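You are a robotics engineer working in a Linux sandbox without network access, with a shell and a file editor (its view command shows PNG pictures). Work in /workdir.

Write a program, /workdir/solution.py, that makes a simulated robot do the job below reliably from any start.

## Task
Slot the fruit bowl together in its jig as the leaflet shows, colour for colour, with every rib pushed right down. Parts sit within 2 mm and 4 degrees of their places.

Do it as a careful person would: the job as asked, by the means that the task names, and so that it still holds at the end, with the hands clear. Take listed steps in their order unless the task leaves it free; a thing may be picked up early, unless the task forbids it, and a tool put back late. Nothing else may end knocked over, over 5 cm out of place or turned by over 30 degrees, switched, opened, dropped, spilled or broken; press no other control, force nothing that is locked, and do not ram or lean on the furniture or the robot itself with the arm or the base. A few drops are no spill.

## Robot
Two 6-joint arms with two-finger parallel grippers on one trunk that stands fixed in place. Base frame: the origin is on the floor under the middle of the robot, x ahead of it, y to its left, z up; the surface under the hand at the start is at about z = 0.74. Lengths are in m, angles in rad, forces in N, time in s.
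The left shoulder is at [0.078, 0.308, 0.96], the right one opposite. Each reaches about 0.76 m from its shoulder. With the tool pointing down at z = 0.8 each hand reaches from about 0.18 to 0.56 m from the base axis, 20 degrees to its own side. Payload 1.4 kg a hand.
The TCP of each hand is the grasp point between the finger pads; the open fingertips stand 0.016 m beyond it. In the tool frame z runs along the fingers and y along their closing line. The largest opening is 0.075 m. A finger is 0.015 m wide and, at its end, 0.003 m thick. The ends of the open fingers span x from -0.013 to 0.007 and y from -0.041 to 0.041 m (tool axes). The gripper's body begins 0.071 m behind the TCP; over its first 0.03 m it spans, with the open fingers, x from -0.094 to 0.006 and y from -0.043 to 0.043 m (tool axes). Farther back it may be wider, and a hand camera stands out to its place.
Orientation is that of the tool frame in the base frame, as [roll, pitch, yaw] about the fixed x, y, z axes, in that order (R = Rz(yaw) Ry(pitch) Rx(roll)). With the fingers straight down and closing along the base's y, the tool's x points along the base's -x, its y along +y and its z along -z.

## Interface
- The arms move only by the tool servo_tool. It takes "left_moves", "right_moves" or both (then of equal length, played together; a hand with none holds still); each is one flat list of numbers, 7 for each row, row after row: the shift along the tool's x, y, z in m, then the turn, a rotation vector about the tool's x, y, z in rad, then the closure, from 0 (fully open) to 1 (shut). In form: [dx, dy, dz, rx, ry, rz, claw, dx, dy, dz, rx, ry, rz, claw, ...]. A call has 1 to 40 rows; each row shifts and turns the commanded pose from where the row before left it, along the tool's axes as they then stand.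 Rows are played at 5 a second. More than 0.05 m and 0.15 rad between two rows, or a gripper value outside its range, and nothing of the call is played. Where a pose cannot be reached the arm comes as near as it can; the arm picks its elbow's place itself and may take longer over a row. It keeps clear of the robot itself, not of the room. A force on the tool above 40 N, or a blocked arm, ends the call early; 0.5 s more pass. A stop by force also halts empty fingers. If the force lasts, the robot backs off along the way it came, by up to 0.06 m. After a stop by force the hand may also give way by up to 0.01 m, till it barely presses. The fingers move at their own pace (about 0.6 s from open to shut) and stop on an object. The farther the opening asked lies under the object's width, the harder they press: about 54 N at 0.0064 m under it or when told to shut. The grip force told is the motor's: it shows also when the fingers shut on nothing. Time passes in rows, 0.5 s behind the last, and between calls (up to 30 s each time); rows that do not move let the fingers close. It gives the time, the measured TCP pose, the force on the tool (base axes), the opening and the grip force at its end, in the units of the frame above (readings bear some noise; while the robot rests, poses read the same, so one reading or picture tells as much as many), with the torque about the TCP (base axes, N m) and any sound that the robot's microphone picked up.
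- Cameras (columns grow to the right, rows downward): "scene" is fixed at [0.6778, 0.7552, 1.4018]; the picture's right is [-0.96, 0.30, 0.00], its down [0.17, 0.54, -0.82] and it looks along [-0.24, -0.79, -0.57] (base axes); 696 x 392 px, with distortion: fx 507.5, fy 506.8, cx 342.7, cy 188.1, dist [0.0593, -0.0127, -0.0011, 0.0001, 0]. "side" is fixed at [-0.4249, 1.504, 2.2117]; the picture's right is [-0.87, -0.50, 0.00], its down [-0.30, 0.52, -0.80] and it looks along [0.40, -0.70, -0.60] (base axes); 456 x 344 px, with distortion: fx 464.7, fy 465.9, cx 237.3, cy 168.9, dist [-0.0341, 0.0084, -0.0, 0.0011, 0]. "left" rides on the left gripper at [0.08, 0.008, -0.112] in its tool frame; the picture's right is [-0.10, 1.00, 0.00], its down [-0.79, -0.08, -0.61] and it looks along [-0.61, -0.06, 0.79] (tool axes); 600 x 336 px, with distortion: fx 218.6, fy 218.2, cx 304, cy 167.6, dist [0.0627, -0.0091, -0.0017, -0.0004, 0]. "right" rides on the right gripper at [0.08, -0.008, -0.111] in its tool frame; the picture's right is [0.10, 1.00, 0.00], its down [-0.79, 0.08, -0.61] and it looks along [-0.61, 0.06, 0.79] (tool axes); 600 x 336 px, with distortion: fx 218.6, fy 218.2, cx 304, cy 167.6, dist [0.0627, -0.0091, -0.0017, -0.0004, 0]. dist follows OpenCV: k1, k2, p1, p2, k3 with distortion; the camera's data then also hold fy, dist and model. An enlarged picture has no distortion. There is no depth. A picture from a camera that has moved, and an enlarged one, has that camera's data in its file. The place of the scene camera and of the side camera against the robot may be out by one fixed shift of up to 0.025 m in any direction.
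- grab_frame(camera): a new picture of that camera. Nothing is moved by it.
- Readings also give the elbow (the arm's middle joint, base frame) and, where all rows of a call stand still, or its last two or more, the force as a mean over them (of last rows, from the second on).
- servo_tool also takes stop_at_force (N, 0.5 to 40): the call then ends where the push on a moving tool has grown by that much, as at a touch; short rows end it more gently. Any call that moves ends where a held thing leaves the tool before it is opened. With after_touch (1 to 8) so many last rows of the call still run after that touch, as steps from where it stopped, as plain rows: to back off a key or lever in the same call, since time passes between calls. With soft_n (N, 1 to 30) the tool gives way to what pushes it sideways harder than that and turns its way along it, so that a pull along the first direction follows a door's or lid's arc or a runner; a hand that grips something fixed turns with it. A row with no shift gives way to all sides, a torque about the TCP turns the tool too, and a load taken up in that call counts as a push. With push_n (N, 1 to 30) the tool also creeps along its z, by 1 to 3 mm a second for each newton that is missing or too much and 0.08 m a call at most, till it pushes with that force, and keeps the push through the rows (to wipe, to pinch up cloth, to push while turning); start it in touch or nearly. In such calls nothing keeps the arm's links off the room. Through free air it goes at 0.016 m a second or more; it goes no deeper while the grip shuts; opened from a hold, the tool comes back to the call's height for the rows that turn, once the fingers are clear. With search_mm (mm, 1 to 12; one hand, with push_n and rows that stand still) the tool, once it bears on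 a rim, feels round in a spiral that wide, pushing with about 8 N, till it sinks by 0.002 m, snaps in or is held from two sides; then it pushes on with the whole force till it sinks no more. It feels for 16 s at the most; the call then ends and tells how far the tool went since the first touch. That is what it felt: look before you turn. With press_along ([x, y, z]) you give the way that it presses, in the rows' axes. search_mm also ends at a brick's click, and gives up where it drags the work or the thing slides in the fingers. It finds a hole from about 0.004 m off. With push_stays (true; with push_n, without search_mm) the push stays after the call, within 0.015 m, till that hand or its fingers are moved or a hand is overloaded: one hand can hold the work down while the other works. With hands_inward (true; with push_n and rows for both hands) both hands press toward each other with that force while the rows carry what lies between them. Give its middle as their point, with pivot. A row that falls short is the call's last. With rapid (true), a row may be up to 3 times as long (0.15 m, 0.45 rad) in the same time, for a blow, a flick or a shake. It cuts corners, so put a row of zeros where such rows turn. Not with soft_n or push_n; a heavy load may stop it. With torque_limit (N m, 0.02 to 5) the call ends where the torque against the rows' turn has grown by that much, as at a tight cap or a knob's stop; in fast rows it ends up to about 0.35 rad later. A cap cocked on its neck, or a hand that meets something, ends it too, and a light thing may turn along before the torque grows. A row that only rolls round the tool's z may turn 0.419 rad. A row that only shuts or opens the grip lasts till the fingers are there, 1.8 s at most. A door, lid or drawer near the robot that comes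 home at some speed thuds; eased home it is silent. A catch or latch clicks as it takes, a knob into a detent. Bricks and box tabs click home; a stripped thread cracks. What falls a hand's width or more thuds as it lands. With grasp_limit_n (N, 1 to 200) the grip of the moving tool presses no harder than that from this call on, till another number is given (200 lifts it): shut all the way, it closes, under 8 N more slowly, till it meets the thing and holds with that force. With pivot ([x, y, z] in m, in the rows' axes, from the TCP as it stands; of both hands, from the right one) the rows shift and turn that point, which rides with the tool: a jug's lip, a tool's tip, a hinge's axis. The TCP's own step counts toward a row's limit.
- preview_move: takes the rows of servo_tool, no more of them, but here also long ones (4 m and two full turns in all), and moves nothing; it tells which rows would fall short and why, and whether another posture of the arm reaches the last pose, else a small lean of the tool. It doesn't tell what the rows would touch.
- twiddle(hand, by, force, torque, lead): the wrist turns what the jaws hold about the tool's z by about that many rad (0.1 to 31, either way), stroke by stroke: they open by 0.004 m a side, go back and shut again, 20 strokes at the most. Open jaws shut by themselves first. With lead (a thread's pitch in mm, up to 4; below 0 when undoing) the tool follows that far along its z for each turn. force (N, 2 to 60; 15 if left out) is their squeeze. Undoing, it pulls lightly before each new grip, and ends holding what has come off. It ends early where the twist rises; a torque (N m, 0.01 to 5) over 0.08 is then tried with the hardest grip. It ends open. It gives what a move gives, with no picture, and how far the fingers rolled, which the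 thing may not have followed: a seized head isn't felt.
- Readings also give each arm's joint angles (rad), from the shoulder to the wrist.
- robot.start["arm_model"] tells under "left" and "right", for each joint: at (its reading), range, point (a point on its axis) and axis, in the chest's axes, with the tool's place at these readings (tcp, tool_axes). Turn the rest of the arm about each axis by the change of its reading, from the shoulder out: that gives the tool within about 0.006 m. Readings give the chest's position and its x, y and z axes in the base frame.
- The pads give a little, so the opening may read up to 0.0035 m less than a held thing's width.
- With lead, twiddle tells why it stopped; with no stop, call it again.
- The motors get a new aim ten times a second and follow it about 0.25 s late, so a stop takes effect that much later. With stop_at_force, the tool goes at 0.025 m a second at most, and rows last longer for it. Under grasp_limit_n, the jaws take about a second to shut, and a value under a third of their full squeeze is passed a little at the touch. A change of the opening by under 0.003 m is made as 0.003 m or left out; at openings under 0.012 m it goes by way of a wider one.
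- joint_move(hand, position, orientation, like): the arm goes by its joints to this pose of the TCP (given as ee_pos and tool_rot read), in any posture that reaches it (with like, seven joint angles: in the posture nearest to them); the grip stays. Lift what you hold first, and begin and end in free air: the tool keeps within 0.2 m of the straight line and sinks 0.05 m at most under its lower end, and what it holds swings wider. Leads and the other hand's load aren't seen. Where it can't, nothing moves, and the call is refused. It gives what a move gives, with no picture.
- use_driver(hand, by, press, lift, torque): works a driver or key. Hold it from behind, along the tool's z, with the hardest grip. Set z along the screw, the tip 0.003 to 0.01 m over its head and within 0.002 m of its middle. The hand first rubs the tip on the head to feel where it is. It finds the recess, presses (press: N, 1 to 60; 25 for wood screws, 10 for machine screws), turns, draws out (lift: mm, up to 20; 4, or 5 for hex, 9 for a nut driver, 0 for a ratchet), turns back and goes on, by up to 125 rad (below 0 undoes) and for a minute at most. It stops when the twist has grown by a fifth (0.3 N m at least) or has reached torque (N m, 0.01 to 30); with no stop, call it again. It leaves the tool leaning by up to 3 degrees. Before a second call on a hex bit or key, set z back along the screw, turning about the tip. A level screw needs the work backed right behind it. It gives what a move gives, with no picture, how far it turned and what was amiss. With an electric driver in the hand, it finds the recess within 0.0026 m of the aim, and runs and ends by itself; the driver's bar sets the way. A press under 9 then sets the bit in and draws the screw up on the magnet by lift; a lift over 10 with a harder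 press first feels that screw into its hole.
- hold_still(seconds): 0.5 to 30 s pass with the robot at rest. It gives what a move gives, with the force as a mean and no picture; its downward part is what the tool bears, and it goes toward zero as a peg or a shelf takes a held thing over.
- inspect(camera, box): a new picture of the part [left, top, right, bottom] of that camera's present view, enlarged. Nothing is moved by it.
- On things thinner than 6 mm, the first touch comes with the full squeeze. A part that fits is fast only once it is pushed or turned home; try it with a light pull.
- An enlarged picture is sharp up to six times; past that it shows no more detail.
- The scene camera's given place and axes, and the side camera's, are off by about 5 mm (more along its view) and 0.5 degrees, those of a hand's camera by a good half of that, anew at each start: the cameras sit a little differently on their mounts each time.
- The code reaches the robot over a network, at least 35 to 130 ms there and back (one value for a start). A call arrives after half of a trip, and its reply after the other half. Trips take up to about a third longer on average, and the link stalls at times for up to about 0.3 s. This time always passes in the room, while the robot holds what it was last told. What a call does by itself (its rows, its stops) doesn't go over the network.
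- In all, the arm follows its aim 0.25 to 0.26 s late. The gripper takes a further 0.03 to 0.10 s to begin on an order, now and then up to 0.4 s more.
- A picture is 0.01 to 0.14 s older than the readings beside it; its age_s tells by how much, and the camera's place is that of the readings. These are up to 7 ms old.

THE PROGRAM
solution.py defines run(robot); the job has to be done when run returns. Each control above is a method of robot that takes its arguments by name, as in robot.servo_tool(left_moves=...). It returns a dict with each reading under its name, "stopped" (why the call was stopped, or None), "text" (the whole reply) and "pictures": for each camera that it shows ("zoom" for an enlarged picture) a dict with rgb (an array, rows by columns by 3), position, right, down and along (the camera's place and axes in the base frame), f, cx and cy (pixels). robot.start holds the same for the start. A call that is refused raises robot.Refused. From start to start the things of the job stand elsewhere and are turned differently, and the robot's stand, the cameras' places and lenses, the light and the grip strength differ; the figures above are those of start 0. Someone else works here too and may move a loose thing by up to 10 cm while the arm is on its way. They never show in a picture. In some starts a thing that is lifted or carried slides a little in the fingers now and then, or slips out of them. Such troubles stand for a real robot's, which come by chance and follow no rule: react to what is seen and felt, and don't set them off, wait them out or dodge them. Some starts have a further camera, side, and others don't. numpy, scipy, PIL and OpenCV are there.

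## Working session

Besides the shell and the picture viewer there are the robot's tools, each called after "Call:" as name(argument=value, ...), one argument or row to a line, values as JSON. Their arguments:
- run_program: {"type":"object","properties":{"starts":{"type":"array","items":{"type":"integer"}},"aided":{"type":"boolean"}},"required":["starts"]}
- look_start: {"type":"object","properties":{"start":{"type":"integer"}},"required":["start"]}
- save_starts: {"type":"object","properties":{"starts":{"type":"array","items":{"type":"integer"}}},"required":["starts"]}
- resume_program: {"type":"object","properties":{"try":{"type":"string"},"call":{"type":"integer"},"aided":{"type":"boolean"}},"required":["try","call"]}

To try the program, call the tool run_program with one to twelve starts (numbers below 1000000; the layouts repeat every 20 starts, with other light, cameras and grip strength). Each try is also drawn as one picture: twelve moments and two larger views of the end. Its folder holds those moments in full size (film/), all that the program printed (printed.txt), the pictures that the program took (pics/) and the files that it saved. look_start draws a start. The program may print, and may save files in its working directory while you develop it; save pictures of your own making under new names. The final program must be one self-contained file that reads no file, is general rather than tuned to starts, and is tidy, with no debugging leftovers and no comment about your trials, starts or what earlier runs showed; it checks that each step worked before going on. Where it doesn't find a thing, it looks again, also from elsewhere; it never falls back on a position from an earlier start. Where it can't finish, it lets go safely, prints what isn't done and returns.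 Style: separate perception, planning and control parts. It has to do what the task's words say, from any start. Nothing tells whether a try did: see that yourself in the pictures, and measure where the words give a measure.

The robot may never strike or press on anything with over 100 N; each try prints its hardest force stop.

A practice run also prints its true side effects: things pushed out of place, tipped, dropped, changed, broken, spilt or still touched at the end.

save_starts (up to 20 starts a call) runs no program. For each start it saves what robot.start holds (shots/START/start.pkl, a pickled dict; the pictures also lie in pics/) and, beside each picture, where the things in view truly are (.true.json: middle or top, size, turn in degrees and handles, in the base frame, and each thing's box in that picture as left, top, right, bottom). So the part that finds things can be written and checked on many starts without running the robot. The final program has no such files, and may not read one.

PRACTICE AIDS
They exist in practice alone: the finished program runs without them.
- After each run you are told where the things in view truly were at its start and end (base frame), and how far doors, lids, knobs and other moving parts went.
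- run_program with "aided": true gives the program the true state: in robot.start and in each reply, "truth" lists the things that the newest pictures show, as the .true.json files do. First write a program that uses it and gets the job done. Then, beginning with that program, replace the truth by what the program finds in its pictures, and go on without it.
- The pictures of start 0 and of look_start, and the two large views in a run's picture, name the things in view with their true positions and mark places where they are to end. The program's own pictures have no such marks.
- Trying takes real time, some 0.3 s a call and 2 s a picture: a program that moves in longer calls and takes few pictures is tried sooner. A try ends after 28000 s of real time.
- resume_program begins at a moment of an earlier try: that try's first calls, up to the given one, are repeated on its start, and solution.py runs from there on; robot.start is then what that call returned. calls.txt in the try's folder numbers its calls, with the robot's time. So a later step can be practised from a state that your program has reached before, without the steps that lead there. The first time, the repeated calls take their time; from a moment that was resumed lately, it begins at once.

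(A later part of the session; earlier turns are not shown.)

```bash
cd /workdir && sed -n 620,1200p solution.py
```

```text
    return changes


def hunt(views, bodies, body, poses, spread, count=3, margin=0.0):
    """Moves the body to the one of these poses that fits best, if that is better by the margin; gives its support."""
    scores = sum(search(view, bodies, [body], poses @ inv(body.pose)) for view in views)
    found, present = [], body.pose
    for guess in [present] + best_apart(poses, scores, count, 4, 2):
        body.pose = guess
        support = Fit(views, bodies, [Belief(body, spread)]).support(body)
        found.append((support + margin * (guess is present), support, body.pose))
    _, support, body.pose = max(found, key=lambda entry: entry[0])
    return support


def flat(mm, degrees):
    """The doubt about something that stands on the table."""
    return sigma((mm, mm, 0.1), (0.01, 0.01, degrees))


def find_jig(view, eye_doubt):
    """The jig as one picture shows it, its x pointing away from the robot; None if it isn't seen."""
    shifts, solids = steps(range(-250, 251, 8), range(-500, 501, 8), 0, 0, 0, 0), jig_solids()
    guesses = [Body(solids, shift(*WORK_MIDDLE, TABLE_HEIGHT + PLATE * MM) @ spin(Z, yaw * DEG)) for yaw in range(-90, 90, 4)]
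    poses = np.concatenate([shifts @ guess.pose for guess in guesses])
    scores = np.concatenate([search(view, [guess], [guess], shifts) for guess in guesses])
    told, found = view.eye.pose, []
    for pose in best_apart(poses, scores, 8, 20, 15):
        jig, view.eye.pose = Body(solids, pose), told
        fit = Fit([view], [jig], [Belief(jig, flat(20, 5)), Belief(view.eye, eye_doubt)], (12, 8, 5, 3))
        found.append((fit.support(jig), jig))
    view.eye.pose = told
    support, jig = max(found, key=lambda entry: entry[0])
    return jig if support > 0.62 else None


def balanced(view):
    """The view's picture with the cast of the light, as the table shows it, taken out."""
    shades = view.rgb[view.valid]
    light = np.median(shades[shades.sum(1) > np.median(shades.sum(1))], axis=0) / TABLE_COLOUR
    return np.maximum(view.rgb / light, 4)


def unlikeness(shades, colours):
    """How unlike each of the shades is to each of the colours; hue counts for more than brightness."""
    ratio = np.log(shades[..., None, :] / colours)
    brightness = ratio.mean(-1, keepdims=True)
    return (((ratio - brightness) / 0.12) ** 2).sum(-1) + (brightness[..., 0] / 0.35) ** 2


def woods(view):
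    """For each pixel, the name of the colour that it is nearest to."""
    palette = {name: np.mean(faces, axis=0) for name, faces in COLOURS.items()} | {"gripper": GRIPPER_COLOUR}
    return np.array(list(palette))[unlikeness(balanced(view), list(palette.values())).argmin(-1)]


def judge_woods(view, bodies):
    """Adds to each rib's record how unlike each colour it looks in this view; the more is seen, the more it counts."""
    sketch, picture = Sketch(view, bodies), balanced(view)
    for body, solid, first in sketch.drawn:
        if isinstance(body, Rib):
            shown = (sketch.face >= first) & (sketch.face < first + len(solid.faces)) & view.valid
            shades = picture[cv2.erode(shown.astype(np.uint8), np.ones((3, 3))) > 0]
            for name, faces in COLOURS.items() if len(shades) else ():
                body.unlike[name] += np.sqrt(len(shades)) * min(12, unlikeness(np.median(shades, axis=0), faces).min())


def share(view, mask, poses, points):
    """For each pose, how much of these points falls on the mask."""
    mask = cv2.GaussianBlur(mask.astype(np.float32), (0, 0), 1.5)
    mask[[0, -1]] = mask[:, [0, -1]] = 0
    parts = []
    for part in np.array_split(inv(view.eye.pose) @ poses, len(poses) // 20000 + 1):
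        seen = carry(part, points)
        seen[..., 2] = np.maximum(seen[..., 2], NEAR)
        parts.append(view.sample(view.pixels(seen), mask).mean(1))
    return np.concatenate(parts)


def spine(pattern):
    """Points just under a rib's upper edge."""
    return np.array([(x, 0, pattern.top(x) - 2) for x in np.linspace(-0.95, 0.95, 25) * pattern.half_length]) * MM


IN_RACK = sigma((5, 0.8, 0.2), (2, 0.2, 0.5))


def find_rack(view, middle, kind, others):
    """The rack of this kind of rib near `middle`, as (support, rack, ribs). Its red ribs give it away."""
    patterns = [pattern for pattern in PATTERNS if pattern.kind == kind for _ in pattern.seats()]
    solids, slots, colours = rack_solids(len(patterns)), rack_slots(len(patterns)), woods(view)
    red = next(pattern for pattern in patterns if pattern.wood == "padauk")
    poses = shift(*middle[:2], TABLE_HEIGHT + PLATE * MM) @ steps(
        range(-180, 181, 8), range(-240, 241, 8), 0, 0, 0, range(-90, 90, 3))
    candidates = []
    for pose in best_apart(poses, share(view, colours == "padauk", poses, spine(red)), 3, (90, 25, 25), 20):
        rib = Rib(red, pose)
        hunt([view], others + [rib], rib, pose @ steps(range(-40, 41, 8), range(-16, 17, 2), 0, 0, 0, range(-8, 9, 2)),
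             flat(6, 2), 2)
        for slot in slots:
            rack = Body(solids, rib.pose @ inv(slot))
            screens = [Body([red.hull], rack.pose @ other, modelled=False) for other in slots]
            fit = Fit([view], others + screens + [rack], [Belief(rack, flat(6, 1))], (8, 4))
            candidates.append((fit.support(rack), rack))
    found = []
    for _, rack in sorted(candidates, key=lambda entry: -entry[0])[:3]:
        places = rack.pose @ np.array(slots)
        shares = [share(view, colours == pattern.wood, places, spine(patterns[0])[4:-4]) for pattern in patterns]
        ribs = [Rib(patterns[k], places[slot]) for k, slot in zip(*linear_sum_assignment(shares, maximize=True))]
        fit = Fit([view], others + [rack] + ribs, [Belief(rack, flat(3, 1))] + [Belief(rib, IN_RACK, rack) for rib in ribs])
        found.append((min(fit.support(rack), fit.support(*ribs)), rack, ribs))
    return max(found, key=lambda entry: entry[0])


def clues(view, sketch, wood):
    """For each pixel, whether it speaks for (1) or against (-1) an unknown rib of this wood, or tells nothing (0)."""
    spots = carry(inv(view.eye.pose), grid(range(250, 620, 10), range(-500, 500, 10), TABLE_HEIGHT / MM))
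    u, v = view.pixels(spots[spots[:, 2] > NEAR]).clip(0, view.size - 1).astype(int).T
    bare = (sketch.face[v, u] == 0) & view.valid[v, u]
    light = np.median(view.rgb[v[bare], u[bare]], axis=0) / TABLE_COLOUR if bare.sum() > 50 else 1
    faces = [(name, colour) for name, pair in COLOURS.items() for colour in pair] + [("table", TABLE_COLOUR)]
    ratio = np.log(np.maximum(view.rgb / light, 4)[:, :, None] / [colour for _, colour in faces])
    brightness = ratio.mean(-1, keepdims=True)
    unlike = (((ratio - brightness) / 0.04) ** 2).sum(-1) + (brightness[..., 0] / 0.3) ** 2
    alike = np.array([name == wood for name, _ in faces])[unlike.argmin(-1)]
    expected = np.zeros(len(sketch.colours), np.uint8)
    for body, solid, first in sketch.drawn:
        expected[first:first + len(solid.faces)] = isinstance(body, Rib) and body.pattern.wood == wood
    return (2.0 * alike - 1) * view.valid * (cv2.dilate(expected[sketch.face], np.ones((3, 3))) == 0)


class Evidence:
    """What several views say for or against a lost rib of one wood, in each cell of the space over the table."""

    CELL = 4
    LOW, HIGH = np.array([180, -640, round(TABLE_HEIGHT / MM) - CELL]), np.array([800, 640, round(TABLE_HEIGHT / MM) + 150])

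    def __init__(self, views, things, wood):
        axes = [np.arange(low, high, self.CELL) for low, high in zip(self.LOW, self.HIGH)]
        self.cells = grid(*axes).astype(np.float32)
        votes = np.zeros(len(self.cells))
        for view in views:
            sketch, seen = Sketch(view, things), carry(inv(view.eye.pose), self.cells)
            seen[:, 2] = np.maximum(seen[:, 2], NEAR)
            u, v = (view.pixels(seen) + 0.5).clip(0, view.size - 1).astype(int).T
            shown = (seen[:, 2] < sketch.depth[v, u] + 2 * MM) & (u % (view.size[0] - 1) > 0) & (v % (view.size[1] - 1) > 0)
            votes += shown * clues(view, sketch, wood)[v, u]
        self.votes = np.pad(votes.reshape([len(axis) for axis in axes])[1:-1, 1:-1, 1:-1] / len(views), 1, constant_values=-1)

    def score(self, poses, points):
        index = np.round((carry(poses, points) / MM - self.LOW) / self.CELL).astype(int)
        return self.votes[tuple(np.moveaxis(index.clip(0, np.array(self.votes.shape) - 1), -1, 0))].mean(-1)


def find_rib(views, things, rib, hints):
    """Moves a lost rib to where these views show it, however it lies; gives its support. Hints are likely poses."""
    pattern, random = rib.pattern, np.random.default_rng(0)
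    evidence = Evidence(views, things, pattern.wood)
    places = np.r_[pattern.crossings[0] - PITCH, pattern.crossings][:, None] + (PITCH / 3, 2 * PITCH / 3)
    points = np.array([(x, 0, pattern.bottom(x) + part * (pattern.top(x) - pattern.bottom(x)))
                       for x in places.ravel() if abs(x) < pattern.half_length - 3 for part in (0.1, 0.5, 0.9)]) * MM
    middle = frame(points.mean(0))
    weights = np.maximum(evidence.votes.ravel(), 1e-4) ** 4
    poses = np.tile(np.eye(4), (60000, 1, 1))
    poses[:, :3, 3] = evidence.cells[random.choice(len(weights), len(poses), p=weights / weights.sum())]
    angles = random.uniform(-np.pi, np.pi, (len(poses), 3)) * (1, 0.25, 1) * random.uniform(0, 1, (len(poses), 1)) ** (0, 1, 0)
    poses[:, :3, :3] = Rotation.from_euler("xyz", angles).as_matrix()
    poses[:, :3, 3] -= (poses[:, :3, :3] @ random.choice(points, len(poses))[..., None])[..., 0]
    parents = np.array(best_apart(poses, evidence.score(poses, points), 60, (25, 12, 12), (40, 12, 12)))
    parents = np.r_[parents, parents @ middle @ spin(X, np.pi) @ inv(middle), hints]
    for size in np.geomspace(1, 0.1, 14):
        changes = random.normal(0, size, (300, 6)) * sigma((25, 10, 10), (30, 6, 6)) * (random.random((300, 6)) < 0.6)
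        children = parents[:, None] @ middle @ np.array([np.eye(4)] + [nudge(step) for step in changes]) @ inv(middle)
        scores = np.array([evidence.score(family, points) for family in children])
        parents = children[np.arange(len(parents)), scores.argmax(1)]
    found = []
    for guess in best_apart(parents, scores.max(1), 8, (8, 4, 4), (15, 3, 3)):
        rib.pose = guess
        fit = Fit(views, things + [rib], [Belief(rib, sigma(6, (12, 3, 3)), at=middle)], (6, 4, 3, 3))
        found.append((fit.support(rib), evidence.score(rib.pose[None], points)[0], rib.pose))
    support, _, rib.pose = max(found, key=lambda entry: entry[0] + entry[1])
    return support


# ======================================================================================
# Perception: where the hands truly are
# ======================================================================================

class Chain:
    """An arm's six joints as the robot tells them. The methods also take whole arrays of postures."""

    STRAIGHTEST_ELBOW = 0.45

    def __init__(self, start, side):
        model = start["arm_model"][side]
        chest = frame(start["chest position"], np.transpose(start["chest axes"]))
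        self.used = [k for k, axis in enumerate(model["axis"]) if np.any(axis)]
        self.rest = np.array(model["at"])[self.used]
        self.low, self.high = np.array(model["range"])[self.used].T + np.array([[0.02], [-0.02]])
        self.low[2] = self.STRAIGHTEST_ELBOW
        axes = np.array(model["axis"])[self.used] @ chest[:3, :3].T
        self.axes = axes / np.linalg.norm(axes, axis=1)[:, None]
        self.points = carry(chest, np.array(model["point"])[self.used])
        self.twists = np.zeros((6, 4, 4))
        self.twists[:, :3, :3] = np.cross(np.eye(3), self.axes[:, None])
        self.twists[:, :3, 3] = np.cross(self.points, self.axes)
        self.tool = chest @ frame(model["tcp"], Rotation.from_matrix(np.transpose(model["tool_axes"])).as_matrix())

    def links(self, q):
        """The tool's pose, and each joint's axis and a point on it."""
        angles = (q - self.rest)[..., None, None]
        moves = np.eye(4) + np.sin(angles) * self.twists + (1 - np.cos(angles)) * (self.twists @ self.twists)
        for k in range(1, 6):
            moves[..., k, :, :] = moves[..., k - 1, :, :] @ moves[..., k, :, :]
        axes = (moves[..., :3, :3] @ self.axes[:, :, None])[..., 0]
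        points = (moves[..., :3, :3] @ self.points[:, :, None])[..., 0] + moves[..., :3, 3]
        return moves[..., 5, :, :] @ self.tool, axes, points

    def forward(self, q):
        return self.links(q)[0]

    def limb(self, q):
        """Points along the middle of the forearm, the wrist and the hand."""
        T, _, points = self.links(q)
        nodes = np.concatenate([points[..., 2:, :], (T @ (-0.044, 0, -0.06, 1))[..., None, :3]], axis=-2)
        return np.concatenate(np.linspace(nodes[..., :-1, :], nodes[..., 1:, :], 8), axis=-2)

    def jacobian(self, q, attached=np.eye(4)):
        """The pose of a frame on the tool, and its step (in its own axes) for a turn of each joint."""
        T, axes, points = self.links(q)
        T = T @ attached
        R = T[..., :3, :3]
        return T, np.swapaxes(np.concatenate([np.cross(axes, T[..., None, :3, 3] - points) @ R, axes @ R], -1), -1, -2)

    def solve(self, target, q):
        """The postures nearest to these tool poses, found from q on, and how far (m) each falls short."""
        scale = np.r_[1, 1, 1, 0.3, 0.3, 0.3]
        q = np.broadcast_to(q, target.shape[:-2] + (6,))
        for _ in range(40):
            T, J = self.jacobian(q)
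            error, J = gap(T, target) * scale, J * scale[:, None]
            Jt = np.swapaxes(J, -1, -2)
            pull, free = (Jt @ error[..., None])[..., 0], np.ones(q.shape, bool)
            for _ in range(2):
                H = Jt @ J * free[..., None] * free[..., None, :] + 5e-5 * np.eye(6)
                step = np.linalg.solve(H, (pull * free)[..., None])[..., 0]
                free &= ~(((q <= self.low) & (step < 0)) | ((q >= self.high) & (step > 0)))
            size = np.abs(step).max(-1, keepdims=True)
            q = np.clip(q + step * np.minimum(1, 0.4 / (size + 1e-12)), self.low, self.high)
            if size.max() < 1e-5:
                break
        return q, np.linalg.norm(error, axis=-1)

    def posture(self, tool, q):
        """The posture close to q that has exactly this tool pose."""
        for _ in range(3):
            T, J = self.jacobian(q)
            q = q + np.linalg.solve(J.T @ J + 1e-5 * np.eye(6), J.T @ gap(T, tool))
        return q

    def load(self, q):
        """Roughly the torque (N m) that the arm's weight puts on each joint."""
        T, axes, points = self.links(q)
        centres = [points[..., 1:3, :].mean(-2), points[..., 2:4, :].mean(-2), points[..., 4, :],
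                   (T @ (-0.044, 0, -0.12, 1))[..., :3]]
        return sum(weight * (np.cross(centre[..., None, :] - points, -Z) * axes).sum(-1) * (np.arange(6) <= last)
                   for centre, weight, last in zip(centres, (13.7, 9.8, 4.9, 8.8), (1, 2, 4, 5)))
< truncated lines 268-273 >
...r load, the camera's mount, the
    arm's place against the table and a slack in each joint that holds only near the present posture.
    """

    OFFSET, GIVE, SLACK, MOUNT, STAND = (slice(6 * k, 6 * k + 6) for k in range(5))
    SLACK_SIZE = 0.002
    BACKLASH = np.array([2.7, 0, 0, 0, 0.6, 1.0]) * 1e-3

    def __init__(self, chain, mount, q):
        self.chain, self.told_mount, self.q = chain, mount, q
        self.play = np.zeros(6)
        self.state = np.zeros(30)
        self.state[self.OFFSET] = (0, -0.007, -0.015, 0, 0, 0)
        self.state[self.GIVE] = (0, 0.001, 0.003, 0.006, 0.02, 0)
        self.covariance = np.diag(np.r_[0.012, 0.01, 0.012, 0.03, 0.03, 0.04, 1e-4, 5e-4, 0.002, 0.005, 0.02, 1e-3,
                                        np.full(6, self.SLACK_SIZE), sigma(2.5, 0.2), sigma((15, 15, 2), (0.2, 0.3, 0.7))] ** 2)

    def moved(self, q):
        """Follows the motors to the posture q."""
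        self.play = np.clip(self.play - (q - self.q), -self.BACKLASH, self.BACKLASH)
        kept = np.ones(30)
        kept[self.SLACK] = np.exp(-np.abs(q - self.q).max() / 0.3)
        self.state *= kept
        self.covariance = self.covariance * np.outer(kept, kept) + np.diag((1 - kept ** 2) * self.SLACK_SIZE ** 2)
        self.q = q

    def error(self, q, state):
        return state[self.OFFSET] + state[self.GIVE] * self.chain.load(q) + state[self.SLACK] + self.play

    def mount(self):
        return self.told_mount @ nudge(self.state[self.MOUNT])

    def tool(self, q=None, state=None):
        q, state = self.q if q is None else q, self.state if state is None else state
        return nudge(state[self.STAND]) @ self.chain.forward(q + self.error(q, state))

    def eye(self, state=None):
        state = self.state if state is None else state
        return self.tool(state=state) @ self.told_mount @ nudge(state[self.MOUNT])

    def posture(self, tool, near=None):
        """The motor angles that bring the tool truly to these poses, and how far each falls short."""
        q, miss = self.chain.solve(inv(nudge(self.state[self.STAND])) @ tool, self.q if near is None else near)
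        return q - self.error(q, self.state), miss

    def sensitivity(self):
        eye = self.eye()
        return gap(eye, np.array([self.eye(self.state + step) for step in np.eye(30) * 1e-5])).T / 1e-5

    def doubt(self):
        H = self.sensitivity()
        return np.sqrt(np.diag(H @ self.covariance @ H.T))

    def learn(self, eye, covariance):
        self.covariance[self.SLACK, self.SLACK] += np.eye(6) * 0.0015 ** 2
        before = self.state.copy()
        for _ in range(3):
            H = self.sensitivity()
            noise = 4 * covariance + np.diag(sigma(0.15, 0.03) ** 2)
            gain = self.covariance @ H.T @ inv(H @ self.covariance @ H.T + noise)
            self.state = before + gain @ (gap(self.eye(), eye) + H @ (self.state - before))
        self.covariance = self.covariance - gain @ H @ self.covariance


class Hand:
    """Where one gripper, its camera and the rib in it are thought to be."""

    def __init__(self, start, side):
        self.side, self.outward = side, 1 if side == "left" else -1
        self.chain = Chain(start, side)
        self.read(start)
        self.camera = start["pictures"][side]
        self.calibration = Calibration(self.chain, inv(self.chain.forward(self.q)) @ camera_pose(self.camera), self.q)
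        self.eye, self.body = Body(), Body(modelled=False)
        self.opening = WIDEST
        self.partner = self.rib = self.grip = None
        self.update()

    def read(self, reply):
        self.reading = reply[f"{self.side}_ee_pos"], reply[f"{self.side}_tool_rot"]
        self.angles = reply[f"{self.side}_joint angles"]
        self.width = round(reply[f"{self.side}_width"] / MM + 0.7)
        tool = frame(self.reading[0], Rotation.from_euler("xyz", self.reading[1]).as_matrix())
        self.q = self.chain.posture(tool, np.array(self.angles)[self.chain.used])

    def update(self):
        """Puts the camera, the gripper and its load where the joints now say."""
        self.calibration.moved(self.q)
        self.eye.pose = self.calibration.eye()
        self.follow_eye()
        if self.rib:
            self.rib.pose = self.eye.pose @ self.grip

    def follow_eye(self):
        self.body.pose = self.eye.pose @ inv(self.calibration.mount())
        self.body.solids = gripper(self.opening or self.width).solids

    def hold(self):
        """The tool's pose in the frame of the rib that it holds."""
        return inv(self.calibration.mount() @ self.grip)

    def pinch(self):
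        """The same, but at the fingertips."""
        return self.hold() @ shift(z=FINGERTIP * MM)

    def mind_grip(self):
        """Takes the held rib's present pose as the way that it is held, save that pads on its faces keep it square."""
        pinch = inv(self.rib.pose) @ self.body.pose @ shift(z=FINGERTIP * MM)
        if by_faces(pinch):
            pinch[:3, :3] = turn(np.cross(pinch[:3, 1], Y * np.sign(pinch[1, 1]))) @ pinch[:3, :3]
        self.grip = inv(pinch @ shift(z=-FINGERTIP * MM) @ self.calibration.mount())


# ======================================================================================
# Perception: keeping track of the scene
# ======================================================================================

# The doubt about a held rib, in the tool's axes, about one that is to be picked up and about one that was set in.
SLIDING, STEADY, BY_EDGES = sigma((3, 1, 3), (0.5, 3, 0.5)), sigma((0.3, 1, 0.3), (0.5, 0.2, 0.5)), sigma(3, 3)
WAITING, SEATED = sigma((1, 1, 0.3), (2, 0.3, 0.7)), sigma((0.6, 0.6, 2.5), (1.2, 1, 0.3))
# The parts of a step, in the tool's axes, by which a rib can slide between the fingers.
IN_PLANE = np.array([1, 0, 1, 0, 1, 0])


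def face_on(rib, views):
    """Those of the views that show the rib's face and not just its edge."""
    eyes = [carry(inv(rib.pose), view.eye.pose[:3, 3]) for view in views]
    return [view for view, eye in zip(views, eyes) if abs(eye[1]) > 0.3 * np.linalg.norm(eye)]


def facing(seat, rib):
    """The seat, turned the way round that the rib stands."""
    return seat if seat[:3, 0] @ rib.pose[:3, 0] > 0 else seat @ FLIP


def offset(rib, seat):
    return gap(facing(seat, rib), rib.pose)


def stands_in(rib, seat):
    """Whether the rib stands in the row of slots of this seat, however high or cocked."""
    error = np.abs(offset(rib, seat))
    return error[2] - 0.085 * error[4] < rib.pattern.entry_heights()[0] and (error < sigma((60, 5, 99), (12, 15, 3))).all()


def is_in_slots(rib, seat):
    error, gate = offset(rib, seat), rib.pattern.entry_heights()[1]
    return (np.abs(error) < sigma((3, 3, 0.9 * gate / MM), (10, 10, 2))).all() and not rib.pattern.is_perched(error)


def is_home(rib, seat):
    error = np.abs(offset(rib, seat))
    return (error < sigma(1.5, (3.6, 1, 1))).all() and error[2] + error[4] * 0.1 < 1.7 * MM


class Scene:
    """What is known of the jig, the racks and the ribs. The jig's place anchors all the rest."""

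    # A screen, in the jig's frame, that keeps the hands off the leaflet standing behind the jig.
    SCREEN = np.concatenate([grid(134 + z / 2, range(-300, 231, 10), z) for z in range(0, 260, 10)])

    def __init__(self, hands):
        self.hands = hands
        self.jig, self.racks, self.ribs, self.seats = None, {}, [], {}

    def things(self, but=None):
        return [self.jig, *self.racks.values()] + [rib for rib in self.ribs if rib is not but and not rib.lost]

    def bodies(self):
        return self.things() + [hand.body for hand in self.hands]

    def obstacles(self, but=None):
        """Points on all things but this rib."""
        points = [body.points() for body in self.things(but)] + [carry(self.jig.pose, self.SCREEN)]
        for body in (self.jig, *self.racks.values()):
            x, y, _ = body.solids[0].corners.max(0) / MM
            points.append(carry(body.pose, grid(np.arange(-x, x, 3), np.arange(-y, y, 3), 0)))
        return np.concatenate(points)

    def vacancies(self):
        """The (pattern, seat) pairs that are still to be filled, in the leaflet's order."""
        places = [(pattern, self.jig.pose @ seat) for pattern in PATTERNS for seat in pattern.seats()]
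        return [(pattern, seat) for pattern, seat in places
                if not any(np.allclose(seat[:3, 3], taken[:3, 3]) for taken in self.seats.values())]

    def lose(self, ribs):
        for rib in ribs:
            rib.lost = True
            self.seats.pop(rib, None)

    def row_of(self, rib):
        """The seat, right or wrong, in whose slots the rib stands; None if there is none."""
        seats = [self.jig.pose @ seat for pattern in PATTERNS if pattern.kind == rib.pattern.kind for seat in pattern.seats()]
        return next((facing(seat, rib) for seat in seats if stands_in(rib, seat)), None)

    def orient(self, hand, view):
        """Finds a hand's camera against the things known, even if it is some degrees off; says if that worked."""
        told, known = hand.eye.pose, self.things(hand.rib)
        motions = told @ steps(0, 0, 0, range(-10, 11), range(-10, 11), range(-6, 7, 2)) @ inv(told)
        found = []
        for hand.eye.pose in best_apart(inv(motions) @ told, search(view, self.bodies(), known, motions, 3), 4, 1, 2.5):
            fit = Fit([view], known + [hand.body], [Belief(hand.eye, sigma(20, 4))], (8, 6, 4, 3), hand.follow_eye)
            found.append((fit.support(*known), hand.eye.pose, fit.covariance_of(hand.eye)))
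        support, pose, covariance = max(found, key=lambda entry: entry[0])
        if support > 0.62:
            hand.calibration.learn(pose, covariance)
        hand.update()
        return support > 0.62

    def regrip(self, hand, views):
        """Finds a rib that has slid in the fingers; says if that worked."""
        rib, pinch = hand.rib, hand.pinch()
        start = rib.pose @ pinch
        for reach, turns in ((range(-24, 25, 3), range(-30, 31, 2)), (range(-48, 49, 4), range(-70, 71, 2))):
            poses = start @ steps(reach, 0, reach, 0, turns, 0) @ inv(pinch)
            support = hunt(views, self.bodies(), rib, poses, sigma(3, 2), margin=0.08)
            if support > 0.45:
                break
        if by_faces(pinch):
            rib.pose = start @ nudge(gap(start, rib.pose @ pinch) * IN_PLANE) @ inv(pinch)
        if support > 0.3:
            hand.mind_grip()
        return support > 0.3

    def fit(self, hands, views, loose, loaded):
        beliefs = [Belief(body, spread) for body, spread in loose]
        for hand in hands:
            doubt = np.maximum(2 * hand.calibration.doubt(), sigma(1.5, 0.4))
            beliefs.append(Belief(hand.eye, sigma(5, 1.2) if loaded and hand.rib else doubt))
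            if hand.rib:
                spread = BY_EDGES if not by_faces(hand.hold()) else SLIDING if face_on(hand.rib, views) else STEADY
                beliefs.append(Belief(hand.rib, spread, hand.eye, hand.pinch()))
        return Fit(views, self.bodies(), beliefs, (10, 6, 4, 3), lambda: [hand.follow_eye() for hand in hands])

    def fix(self, hands, views, loose=(), loaded=False):
        """Fixes these hands' cameras, a held rib and the loose (body, doubt) pairs in their views.

        Gives the fit, or None if the pictures don't show what is expected. A `loaded` hand is
        bent by what it presses on, so nothing is learnt of its joints.
        """
        holder = next((hand for hand in hands if hand.rib), None)
        rib = holder and holder.rib
        for other in self.ribs:
            other.held = other is rib
        fit = self.fit(hands, views, loose, loaded)
        astray = [(hand, view) for hand, view in zip(hands, views) if fit.belies(self.things(rib), hand.eye, 0.4)]
        slid = rib and (fit.belies([rib], None, 0.4) or any(fit.belies([rib], view.eye, 0.55) for view in face_on(rib, views)))
        if astray or slid:
            found = all(self.orient(hand, view) for hand, view in astray) and (not rib or self.regrip(holder, views))
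            for hand in hands:
                hand.update()
            if not found:
                return None
            fit = self.fit(hands, views, loose, loaded)
        for hand in hands:
            if hand.rib:
                hand.mind_grip()
            if not (loaded and hand.rib):
                hand.calibration.learn(hand.eye.pose, fit.covariance_of(hand.eye))
                hand.update()
        return fit

    def confirm(self, rib, views, fit):
        """Whether the views show a loose rib about where it is thought to be; one that has come to lean is followed."""
        if not fit.belies([rib], None, 0.5):
            return True
        leans = rib.pose @ steps(0, (-1, 0, 1), 0, range(-12, 13, 2), 0, (-1, 0, 1))
        return hunt(views, self.bodies(), rib, leans, WAITING, margin=0.08) > 0.25

    def add_rack(self, view, middle):
        """Looks for a rack not yet found, with its ribs, near this point of the table."""
        found = [find_rack(view, middle, kind, self.bodies()) + (kind,) for kind in KINDS]
        support, rack, ribs, kind = max(found, key=lambda entry: entry[0])
        if support > 0.55 and kind not in self.racks:
            self.racks[kind] = rack
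            self.ribs += ribs
            self.name_woods([view])

    def name_woods(self, views):
        """Deals the woods out anew among the loose ribs, by all that was seen of them; says if any rib changed."""
        for view in views:
            judge_woods(view, self.bodies())
        before = [rib.pattern for rib in self.ribs]
        for kind in self.racks:
            ribs = [rib for rib in self.ribs if rib.pattern.kind == kind and rib not in self.seats]
            patterns = [rib.pattern for rib in ribs]
            costs = [rib.unlike[pattern.wood] + (pattern is not rib.pattern) for rib in ribs for pattern in patterns]
            for rib, k in zip(ribs, linear_sum_assignment(np.reshape(costs, (len(ribs), len(ribs))))[1]):
                rib.pattern, rib.solids = patterns[k], [patterns[k].solid]
        return before != [rib.pattern for rib in self.ribs]

    def strays(self, views):
        """Checks the ribs that were set in; gives for each that isn't home how well its pose is borne out."""
        for rib, seat in self.seats.items():
            rib.pose = seat
        fit = self.fix(self.hands, views, [(rib, SEATED) for rib in self.seats])
        if fit is None:
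            return None
        strays = {}
        for rib, seat in self.seats.items():
            support = fit.support(rib)
            if support < 0.5:
                lifts = steps(0, 0, range(0, 46, 3), 0, np.arange(-9, 10, 1.5), 0)
                support = hunt(views, self.bodies(), rib, seat @ lifts, SEATED, margin=0.12)
            if support < 0.3 or not is_home(rib, seat):
                strays[rib] = support
        return strays
```

```bash
cd /workdir && sed -n 1200,1680p solution.py
```

```text
# ======================================================================================
# Planning: room and reach
# ======================================================================================

AMPLE = 30 * MM


def tool_pose(position, heading, tilt):
    """The fingers point down, swung by `tilt` toward `heading`; the camera is behind them."""
    return frame(position, turn(Z * heading) @ turn(-Y * tilt) @ np.diag([-1.0, 1.0, -1.0]))


def corners(solids):
    return np.concatenate([solid.corners for solid in solids])


def nearby(points, pose, distance):
    return points[np.linalg.norm(points - pose[:3, 3], axis=1) < distance]


def clearance(solids, pose, points):
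    """The least distance (m) between convex solids at this pose and the points, or AMPLE if that is less."""
    extent, local = corners(solids).T, pose[:3, :3].T @ points.T - (pose[:3, 3] @ pose[:3, :3])[:, None]
    close = (local > extent.min(1, keepdims=True) - AMPLE) & (local < extent.max(1, keepdims=True) + AMPLE)
    local = local[:, close.all(0)].T
    return min([AMPLE] + [solid.distance(local) for solid in solids])


def room(solids, pose, points):
    """The clearance from the points and from the table."""
    return min(carry(pose, corners(solids))[:, 2].min() - TABLE_HEIGHT, clearance(solids, pose, points))


def crowding(distance, least=1.5 * MM):
    return np.inf if distance < least else (max(0, 10 - distance / MM) / 3.5) ** 2


def strain(arm, tools):
    """How awkward these tool poses are for an arm: 0 if easy, infinite if out of reach."""
    q, miss = arm.calibration.posture(tools, arm.chain.rest)
    margin = np.minimum(q - arm.chain.low, arm.chain.high - q)
    cost = ((np.maximum(0, 0.25 - margin) / 0.15) ** 2).sum(-1)
    cost = cost + (np.maximum(0, 1.05 - q[..., 2]) / 0.2) ** 2 + (np.maximum(0, 0.85 - q[..., 2]) / 0.1) ** 2
    return np.where(miss < 0.5 * MM, cost, np.inf)


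def ranked(costs):
    """The indices of the finite costs, the lowest first."""
    return np.argsort(costs)[:np.isfinite(costs).sum()]


def rest_pose(arm):
    return tool_pose((0.28, 0.36 * arm.outward, TABLE_HEIGHT + 0.24), -30 * arm.outward * DEG, 12 * DEG)


def jostling(arm, tools):
    """How much an arm at these tool poses would be in the way of the other, also as that lowers a rib."""
    other = arm.partner
    points = np.concatenate([other.chain.limb(other.q) - Z * drop * MM for drop in ((0, 40, 80) if other.rib else (0,))])
    own = arm.chain.limb(arm.calibration.posture(tools, arm.chain.rest)[0])
    return (np.maximum(0, 165 * MM - np.linalg.norm(own[:, :, None] - points, axis=-1).min((1, 2))) / (12 * MM)) ** 2


def gaze(arm, target, heading, elevation, distance):
    """The tool pose whose camera sees the target from so far off, in the half of its picture free of fingers."""
    tool = tool_pose((0, 0, 0), heading, 70 * DEG - elevation)
    sight = turn(Z * heading) @ (np.cos(elevation), 0, -np.sin(elevation))
    tool[:3, 3] = target - distance * sight - (tool @ arm.calibration.told_mount)[:3, 3]
    return tool


def vantage(arm, target, points, inward, elevation, distance, normal=None):
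    """An easy pose, clear of the points, from which the camera sees the target about as wished (degrees, mm).

    A face with the given normal is not to be seen edge-on.
    """
    tools, costs = [], []
    for aside, up, back in itertools.product(range(-50, 51, 10), (-6, 0, 8, 16), (-40, 0, 40, 80)):
        heading = (aside - inward * arm.outward) * DEG
        tools.append(gaze(arm, target, heading, (elevation + up) * DEG, (distance + back) * MM))
        costs.append((aside / 20) ** 2 + (up / 10) ** 2 + (back / (50 if back > 0 else 25)) ** 2)
    tools = np.array(tools)
    costs = costs + strain(arm, tools) + jostling(arm, tools)
    if normal is not None:
        sights = (tools @ arm.calibration.told_mount)[:, :3, 3] - target
        costs += (np.maximum(0, 0.45 - np.abs(sights @ normal) / np.linalg.norm(sights, axis=1)) / 0.1) ** 2
    return next((tools[k] for k in ranked(costs) if room(gripper(WIDEST).solids, tools[k], points) >= AMPLE), None)


def travel_room(arm, tool, points):
    """The room round the hand and the rib in it, if it were at this pose."""
    space = room(arm.body.solids, tool, points)
    return min(space, room([arm.rib.pattern.hull], tool @ inv(arm.hold()), points)) if arm.rib else space


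def ways(arm, goal, points):
    """Gives rows of postures that lead up, across and down to the goal; low and roomy ones first."""
    calibration, start, wanted = arm.calibration, arm.body.pose, 20 * MM
    middles = [None] + [calibration.posture(raised(rest_pose(arm), 0.04) @ spin(Z, twist * DEG))[0] for twist in (0, -50, 50)]

    def leg(end, height):
        """The postures from an end upward, as far as it is in reach, and how much of the end's room they keep."""
        q, miss = calibration.posture(np.array([end] + line(end, raised(end, max(0, height - end[2, 3])), 12)))
        q = q[:max(1, np.argmax(np.r_[miss, 1] > (6 + 2.5 * np.arange(len(q) + 1)) * MM))]
        spaces = [travel_room(arm, tool, points) for tool in calibration.tool(q)]
        return q, min(spaces) / min(spaces[0], wanted) if spaces[0] > 5 * MM else 1.0

    tight = []
    for middle, height in itertools.product(middles, min(start[2, 3], goal[2, 3]) + np.arange(0, 200, 20) * MM):
        if middle is None or height > max(start[2, 3], goal[2, 3]) + 40 * MM:
            (up, kept_up), (down, kept_down) = leg(start, height), leg(goal, height)
            stops = [up[-1], down[-1]] if middle is None else [up[-1], middle, down[-1]]
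            across = np.concatenate([np.linspace(a, b, 2 + int(np.abs(b - a).max() / 0.04)) for a, b in zip(stops, stops[1:])])
            share = min(kept_up, kept_down, *(travel_room(arm, tool, points) / wanted for tool in calibration.tool(across)))
            way = np.r_[up, across, down[::-1]]
            if share > 0.85:
                yield way
            elif share > 0.25:
                tight.append((share, way))
    for share, way in sorted(tight, key=lambda entry: -entry[0]):
        yield way


def correction(jacobian, error, tolerance):
    """The joint turns that best remove an error, leaving alone joints whose friction would do more harm than good."""
    J, error = jacobian / tolerance[:, None], error / tolerance
    harm = (J ** 2).sum(0) * (np.array([1.6, 4, 3, 2, 2, 2]) * 1e-3) ** 2
    best = np.inf, None
    for chosen in map(np.array, itertools.product((0, 1), repeat=6)):
        K = J * chosen
        turns = np.linalg.solve(K.T @ K + np.eye(6) / 0.2 ** 2, K.T @ error)
        cost = ((error - K @ turns) ** 2).sum() + harm @ chosen
        if cost < best[0] and chosen.any():
            best = cost, turns
    return best[1]


# ======================================================================================
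# Planning: holds on a rib (tool poses in the rib's frame) and its route to the seat
# ======================================================================================

# How much wider (mm) than the rib the fingers stand to pick it up, to hand it over and to let it go in the bowl.
PICK_PLAY, TIGHT_PLAY, HANDOVER_PLAY, RELEASE_PLAY = 14, 6, 24, 8


def span(pattern, hold):
    """How wide (mm) the rib is between the fingers."""
    x = fingertip(hold)[0] / MM
    return THICKNESS if by_faces(hold) else round((pattern.top(x) - pattern.bottom(x)) * abs(hold[2, 1]))


def backed(hold, distance):
    """The pose, so far off, from which the open fingers slide onto a hold."""
    return raised(hold, distance) if by_faces(hold) and hold[2, 2] < -0.4 else hold @ shift(z=-distance)


def pinch(x, z, tilt):
    """The hold by the faces with the fingertips at this place (mm) that heads along the rib's x."""
    return tool_pose((x * MM, 0, z * MM), 0, tilt * DEG) @ shift(z=-FINGERTIP * MM)


@functools.cache
def pinches(pattern):
    """The holds from above, by which a rib can be set in, and their costs."""
    holds, costs = [], []
    for tilt, x, bite in itertools.product(range(0, 61, 5), np.arange(-110.5, 52, 8.5), (10, 14, 20)):
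        hold = pinch(x, pattern.top(x) - bite, tilt)
        space = clearance(gripper(THICKNESS + HANDOVER_PLAY).housing, hold, pattern.solid.points)
        on_slot = pattern.kind == "long" and np.abs(pattern.crossings - x).min() < 6 and bite < 20
        if abs(x) < pattern.half_length - 20 and space > 4 * MM and not on_slot:
            holds.append(hold)
            costs.append(crowding(space) + ((20 - bite) / 8) ** 2 + ((tilt - 25) / 22) ** 2)
    return np.array(holds), np.array(costs)


@functools.cache
def rescue_holds(pattern):
    """Holds for a rib that has fallen, by its faces from any side or by its edges, and their costs."""
    holds, costs = [], []
    for x in np.arange(-136, 137, 17):
        top, bottom = pattern.top(x), pattern.bottom(x)
        if abs(x) > pattern.half_length - 8 or np.abs(pattern.crossings - x).min() < 6:
            continue
        for tilt, z in itertools.product(range(0, 360, 15), (top - 9, (top + bottom) / 2, bottom + 9)):
            hold = pinch(x, z, tilt)
            along, _, up = hold[:3, 3] / MM + hold[:3, 2] * (FINGERTIP - 8)
            if abs(along) < pattern.half_length and pattern.bottom(along) < up < pattern.top(along):
                holds.append(hold)
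                costs.append((x / 80) ** 2 + 2 * (z != (top + bottom) / 2))
        slopes = np.arctan([pattern.top(x + 1) - top, pattern.bottom(x + 1) - bottom])
        if np.ptp(slopes) < 24 * DEG:
            middle = shift(x * MM, 0, (top + bottom) / 2 * MM) @ spin(Y, -slopes.mean()) @ spin(X, 90 * DEG)
            for heading, tilt, beyond in itertools.product((0, np.pi), range(-20, 51, 10), (0, 7)):
                depth = THICKNESS / 2 + beyond - 6.5 * abs(np.sin(tilt * DEG))
                holds.append(middle @ tool_pose((0, 0, -depth * MM), heading, tilt * DEG) @ shift(z=-FINGERTIP * MM))
                costs.append((x / 45) ** 2 + (tilt / 30) ** 2 + 2 * (beyond == 0))
    spaces = [clearance(gripper(WIDEST).housing, hold, pattern.solid.points) for hold in holds]
    return np.array(holds), np.add(costs, [crowding(space, 6 * MM) for space in spaces])


@dataclasses.dataclass
class Grasp:
    """How a hand takes a rib. The fingers right a leaning rib as they shut, turning it by `righting`."""

    hold: np.ndarray
    opening: int
    righting: np.ndarray = dataclasses.field(default_factory=lambda: np.eye(4))

    def tool(self, pose, back=0.0):
        return pose @ self.righting @ backed(self.hold, back)


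def righted(holds, angle):
    """For each hold, the rib's turn about its length between the fingers."""
    pivots = np.tile(np.eye(4), (len(holds), 1, 1))
    pivots[:, :3, 3] = (holds @ shift(z=(FINGERTIP - 7) * MM))[:, :3, 3]
    return pivots @ spin(X, angle) @ inv(pivots)


def leaning(seat, height, lean):
    """A rib's pose so high over its seat, leaning as far toward `lean` as the combs allow there."""
    engaged = max(0.1, COMB_HEIGHT - COMB_FLOOR - CHAMFER - height / MM)
    most = 0.9 * (SLOT - THICKNESS) / engaged
    pivot = shift(z=COMB_FLOOR * MM)
    return raised(seat, height) @ pivot @ spin(X, np.clip(lean, -most, most)) @ inv(pivot)


def mouth(seat, pattern, jig):
    """Where a rib is aimed. A short one is aimed a little outward, where the long ones rise and guide it better."""
    outward = (seat[:3, 3] - jig.pose[:3, 3]) * (0.007 if pattern.kind == "short" else 0)
    return frame(outward) @ seat


def swaying(seat, lean, high, low, sway):
    """A rib's poses from one height over its seat down to another, swaying to all sides so as not to catch."""
    steps = zip(np.arange(high, low, -MM), itertools.cycle((Y, -Y, X, -X)))
    return [leaning(seat, height, lean) @ frame(sway * side) for height, side in steps] + [leaning(seat, low, lean)]


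def hooking(seat, catch, reach):
    """A rib's poses that hook its blunt end teeth in turn over the ribs below, and draw those inward."""
    return [raised(seat, catch + (depth + lift) * MM) @ shift(x=end * outward * reach) @ spin(Y, end * dip * DEG)
            for end, depth in ((1, 1), (-1, -1.5), (1, -4), (-1, -6.5))
            for lift, outward, dip in ((1.25, 1, 0), (0, 1, 2), (0, -1, 2))]


def way_in(pattern, seat, lean, high, low, tries):
    """A rib's poses on its way into its slots. The more tries have failed, the wider it sways and the harder it pushes."""
    sway, low, catch = (1 + tries / 2) * MM * (tries > 0), low - min(tries, 2) * 3 * MM, pattern.blunt_height()
    if catch is None:
        return swaying(seat, lean, high, low, sway)
    return (swaying(seat, lean, high, catch + 4 * MM, sway) + hooking(seat, catch, max(2 * MM, sway))
            + [raised(seat, min(height, catch - 8 * MM)) for height in (catch, low)])


def release_height(pattern, tool, points):
    """How high over this pose the fingers stop, so as to keep clear of the points with the rib well in its slots."""
    most = 0.42 * pattern.entry_heights()[1]
    solids = gripper(THICKNESS + RELEASE_PLAY).solids
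    return next((h for h in np.arange(0, most, MM) if room(solids, raised(tool, h), points) > 0.5 * MM), most)


def passing(holds):
    """Roughly the cost of a handover from each of these holds (rows) to each, the hands facing each other."""
    ahead = carry(holds, corners(gripper(THICKNESS + HANDOVER_PLAY).solids))[..., 0].max(1)
    apart = -np.add.outer(ahead, ahead) / MM
    cost = Route.HANDOVER + (np.maximum(0, 45 - apart) / 15) ** 2 + (fingertip(holds)[:, :1] / (120 * MM)) ** 2
    return np.where(apart > 20, cost, np.inf)


@functools.cache
def attitudes():
    """Ways in which a rib may be held out, and how much each departs from upright."""
    angles = np.array(list(itertools.product(range(-180, 180, 15), (-50, -25, 0, 25, 50), range(0, 360, 10))))
    poses = np.tile(np.eye(4), (len(angles), 1, 1))
    poses[:, :3, :3] = Rotation.from_euler("xyz", angles, degrees=True).as_matrix()
    return poses, (angles[:, 0] / 90) ** 2 + (angles[:, 1] / 20) ** 2


def unease(arm, hold):
    """For each of the attitudes, a first guess at how badly it suits an arm with this hold."""
    easy = tool_pose((0, 0, 0), -75 * arm.outward * DEG, 25 * DEG)
    turned = easy[:3, :3].T @ attitudes()[0][:, :3, :3] @ hold[:3, :3]
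    return 5 * (1 - turned[:, 2, 2]) + 2 * (1 - turned[:, 1, 1])


class Route:
    """The best ways for a rib to get to its seat, from where it is or from a hold, by handovers if need be."""

    HANDOVER, RESCUE = 3.5, 20

    def __init__(self, arms, pattern, seat, jig, points):
        self.arms, self.pattern, self.points = arms, pattern, points
        self.holds, self.costs = pinches(pattern)
        self.near = nearby(points, seat, 0.2)
        self.spots = jig.pose[:3, 3] + np.array(list(itertools.product((-120, -80, -40), (-80, -40, 0, 40, 80), (105, 160)))) * MM
        self.spot_costs = (((self.spots - jig.pose[:3, 3]) / MM - (-70, 0, 105)) ** 2 / (80 ** 2, 100 ** 2, 50 ** 2)).sum(1)
        # A long rib may lean as it enters the combs, which spares the arm some reach.
        leans = np.array((0, -4, 4, -8, 8, -12, 12) if pattern.kind == "long" else (0,)) * DEG
        self.entries = [(pose, lean) for pose in (seat, seat @ FLIP) for lean in leans]
        self.passing = passing(self.holds)
        own = {arm: self.setting(arm, self.holds).min(0) + self.costs for arm in arms}
        self.onward = {arm: np.minimum(own[arm], self.costs + (self.passing + own[arm.partner]).min(1)) for arm in arms}

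    def setting(self, arm, holds, least=1.5 * MM):
        """The cost of setting the rib in by each entry (rows) with each hold."""
        gate, solids = self.pattern.entry_heights()[1], gripper(THICKNESS + RELEASE_PLAY).solids
        table = np.array([strain(arm, leaning(seat, gate, lean) @ holds) + 0.8 * abs(lean) / DEG for seat, lean in self.entries])
        lifts = (0, 4) if self.pattern.kind == "long" else (4, 8, 11)
        for k in ranked(table.min(0)):
            row = table[:, k].argmin()
            tool = self.entries[row][0] @ holds[k]
            cost = min(crowding(room(solids, raised(tool, lift * MM), self.near), least) + (lift / 7) ** 2 for lift in lifts)
            table[:, k] = np.where(np.arange(len(table)) == row, table[row, k] + cost, np.inf)
        return table + (fingertip(holds)[:, 0] / (45 * MM)) ** 2

    def pick(self, arm, pose, holds, costs, angles, shunned):
        """The cost and the best grasp on the rib at this pose among these holds, with it righted by one of the angles."""
        near, own = nearby(self.points, pose, 0.33), self.pattern.solid.points
        rightings = np.concatenate([righted(holds, angle * DEG) for angle in angles])
        costs = np.add.outer((np.array(angles) / 15) ** 2, costs).ravel()
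        angles, holds = np.repeat(angles, len(holds)), np.tile(holds, (len(angles), 1, 1))
        tools = pose @ rightings @ holds
        upright = np.abs(tools[:, 2, 1]) < np.abs((pose @ holds)[:, 2, 1])
        costs[(tools[:, 2, 2] > -0.15) | (angles != 0) & ~(upright & by_faces(holds))] = np.inf
        costs += (np.maximum(0, tools[:, 2, 2] + 0.55) / 0.07) ** 2
        for tool in shunned:
            costs += 10 * np.exp(-((gap(tool, tools) / sigma(70, 40)) ** 2).sum(1))
        usable = ranked(costs)
        if len(usable):
            costs[usable] += strain(arm, tools[usable])
        best = np.inf, None
        for k, (play, extra) in itertools.product(ranked(costs), ((PICK_PLAY, 0), (TIGHT_PLAY, 8))):
            if costs[k] + extra >= best[0]:
                continue
            grasp = Grasp(holds[k], span(self.pattern, holds[k]) + play + round(16 * abs(np.tan(angles[k] * DEG))), rightings[k])
            # Nothing else may stand between the fingers.
            solids, space = gripper(grasp.opening).solids, AMPLE
            if clearance(gripper(span(self.pattern, holds[k]) + 2).fingers, grasp.tool(pose), near) < -2 * MM:
                continue
            for back in np.array([2, 20, 45]) * MM:
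                if space > -MM:
                    space = min(space, room(solids, grasp.tool(pose, back), near))
                    if angles[k]:
                        space = min(space, clearance(solids, grasp.tool(np.eye(4), back), own) + 2 * MM)
            cost = costs[k] + extra + crowding(space, -MM) * (1 if space > 1.5 * MM else 4)
            if cost < best[0] and np.isfinite(strain(arm, grasp.tool(pose, 45 * MM))):
                best = cost, grasp
        return best

    def best_pick(self, rib, failures):
        """The best (arm, rib pose, grasp) to pick the rib up with, unlike the (arm, tool pose) pairs that failed."""
        odd_holds, odd_costs = rescue_holds(self.pattern)
        best, choice = np.inf, None
        for fallen, arm, pose in itertools.product((False, True), self.arms, (rib.pose, rib.pose @ FLIP)):
            onward = np.minimum(self.onward[arm], (self.passing + self.onward[arm.partner]).min(1))
            holds, costs, angles = self.holds, self.costs + np.minimum(onward, self.RESCUE), [0]
            if fallen:
                holds, costs = np.r_[holds, odd_holds], np.r_[costs, odd_costs + self.RESCUE]
                angles = [0, -15, 15, -30, 30, -45, 45]
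            if not fallen or best > self.RESCUE:
                cost, grasp = self.pick(arm, pose, holds, costs, angles, [tool for by, tool in failures if by is arm])
                if cost < best:
                    best, choice = cost, (arm, pose, grasp)
        return choice

    def meeting(self, giver, given, taken):
        """The cost and the pose of the best place in free air to hand the rib over from one hold to another."""
        taker, (poses, costs) = giver.partner, attitudes()
        costs = costs + unease(giver, given) + unease(taker, taken)
        chosen = np.argsort(costs)[:24]
        places = np.concatenate([frame(spot) @ poses[chosen] for spot in self.spots])
        costs = np.add.outer(self.spot_costs, costs[chosen] - costs.min()).ravel()
        wrists = [(places @ hold @ shift(z=-0.2))[:, 1, 3] for hold in (given, taken)]
        costs[(wrists[0] - wrists[1]) * giver.outward < 0.17] = np.inf
        for arm, hold, back in itertools.product((giver, taker), (given, taken), (0, 45 * MM)):
            usable = ranked(costs)
            if (arm is giver) == (hold is given) and len(usable):
                costs[usable] += strain(arm, places[usable] @ backed(hold, back))
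        for k in ranked(costs):
            parts = [([self.pattern.hull], places[k])] + [(gripper(WIDEST).solids, places[k] @ hold) for hold in (given, taken)]
            if all(room(solids, pose, self.points) > 22 * MM for solids, pose in parts):
                return costs[k], places[k]
        return np.inf, None

    def handover(self, giver, given):
        """The cost of the best handover from this hold on, its place and the other hand's hold."""
        taker, holds = giver.partner, np.r_[self.holds, FLIP @ self.holds]
        costs = self.HANDOVER + np.tile(self.onward[taker], 2)
        giving = Body(gripper(min(WIDEST, span(self.pattern, given) + HANDOVER_PLAY)).solids)
        before, after = giving.points(given), giving.points(backed(given, 40 * MM))
        solids, guesses = gripper(THICKNESS + HANDOVER_PLAY).solids, np.zeros(len(holds))
        attitude_costs = attitudes()[1] + unease(giver, given)
        for k in ranked(costs):
            space = min(clearance(solids, holds[k], np.r_[before, after]), clearance(solids, backed(holds[k], 45 * MM), before))
            costs[k] += ((AMPLE - space) / (6 * MM)) ** 2 if space > 15 * MM else np.inf
            guesses[k] = (attitude_costs + unease(taker, holds[k])).min()
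        best = np.inf, np.inf, None, None
        for tried, k in enumerate(ranked(costs + guesses)[:400:4]):
            if best[2] is None or tried < 10 and costs[k] + guesses[k] < best[0] - 1:
                effort, place = self.meeting(giver, given, holds[k])
                best = min(best, (costs[k] + guesses[k] + effort, costs[k], place, holds[k]), key=lambda entry: entry[0])
        return best[1:]

    def next_step(self, arm, hold):
        """What to do with the rib in this hold: ("set in", seat, lean), ("hand over", place, hold) or (None,)."""
        direct = self.setting(arm, hold[None], least=-MM)[:, 0] if by_faces(hold) else np.array([np.inf])
        if not direct.min() < self.HANDOVER + self.onward[arm.partner].min() + 2:
            cost, place, taken = self.handover(arm, hold)
            if cost + 2 < direct.min():
                return "hand over", place, taken
        return ("set in", *self.entries[direct.argmin()]) if np.isfinite(direct.min()) else (None,)


def next_task(scene, put_off):
    """The next (rib, seat) in the leaflet's order; ribs that were put off and seats that are covered come later."""
    def rank(task):
        rib, seat = task
        loose = [other.points() for other in scene.ribs if other is not rib and other not in scene.seats]
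        covered = any(clearance([rib.pattern.hull], raised(seat, height * MM), points) < 0
                      for points in loose for height in (0, 25, 50))
        return not any(hand.rib is rib for hand in scene.hands), covered, put_off.count(rib)

    vacancies = scene.vacancies()
    return min(((rib, seat) for pattern, seat in vacancies for rib in scene.ribs
                if pattern.kind == vacancies[0][0].kind and rib.pattern is pattern and rib not in scene.seats), key=rank)


def pressing_pose(arms, rib, points):
    """The best (arm, tool pose) to touch the rib's higher half with shut fingertips; None if there is no way."""
    best, choice = np.inf, None
    for arm, pose in itertools.product(arms, (rib.pose, rib.pose @ FLIP)):
        wish = np.clip(pose[2, 0] / (0.5 * DEG), -1, 1) * 70
        places = [(x, tilt) for x in np.arange(-102, 103, 17) for tilt in range(0, 51, 10)
                  if np.abs(rib.pattern.crossings - x).min() > 6 and abs(x) < rib.pattern.half_length - 10]
        tools = pose @ np.array([pinch(x, rib.pattern.top(x), tilt) for x, tilt in places])
        costs = strain(arm, tools) + [((x - wish) / 30) ** 2 + (tilt / 25) ** 2 for x, tilt in places]
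        for tool, cost in zip(tools, costs):
            if cost < best and room(gripper(0).solids, raised(tool, 8 * MM), np.r_[points, rib.points()]) > 2 * MM:
                best, choice = cost, (arm, tool)
    return choice


def resting_places(arm, points):
    """Gives tool poses that have the held rib lying as flat as it can on a free part of the table, the best first."""
    hull, solids, poses = arm.rib.pattern.hull, arm.body.solids, attitudes()[0]
    poses = poses[(poses @ arm.hold())[:, 2, 2] < -0.6]
    poses = poses[np.argsort(np.ptp(carry(poses, hull.corners)[..., 2], axis=1))[:72]]
    lowest = np.minimum(carry(poses, hull.corners)[..., 2].min(1), carry(poses @ arm.hold(), corners(solids))[..., 2].min(1))
    poses[:, 2, 3] = TABLE_HEIGHT - lowest
    spots = grid(range(300, 580, 40), np.arange(-240, 541, 60) * arm.outward, 0)
    places = np.concatenate([frame(spot) @ poses for spot in spots])
    tools = places @ arm.hold()
    costs = strain(arm, tools) + 5 * np.linalg.norm(tools[:, :3, 3] - arm.body.pose[:3, 3], axis=1)
    costs[carry(places, hull.corners)[..., 0].min(1) < TABLE_EDGE + 50 * MM] = np.inf
    for k in ranked(costs):
        if all(clearance(parts, raised(pose, height * MM), points) > 25 * MM
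               for height in (0, 40, 80) for parts, pose in (([hull], places[k]), (solids, tools[k]))):
            yield tools[k]


# ======================================================================================
# Control: one arm
# ======================================================================================

class Trouble(Exception):
    """A step did not work."""


class Hopeless(Exception):
    """A step did not work, and to try again would not help."""


class Arm(Hand):
    """Moves one hand to true poses, making up for the friction in its soft joints."""

    LAG = np.array([4.5, 15, 9, 7, 9, 7]) * 1e-3

    def __init__(self, robot, side):
        super().__init__(robot.start, side)
```

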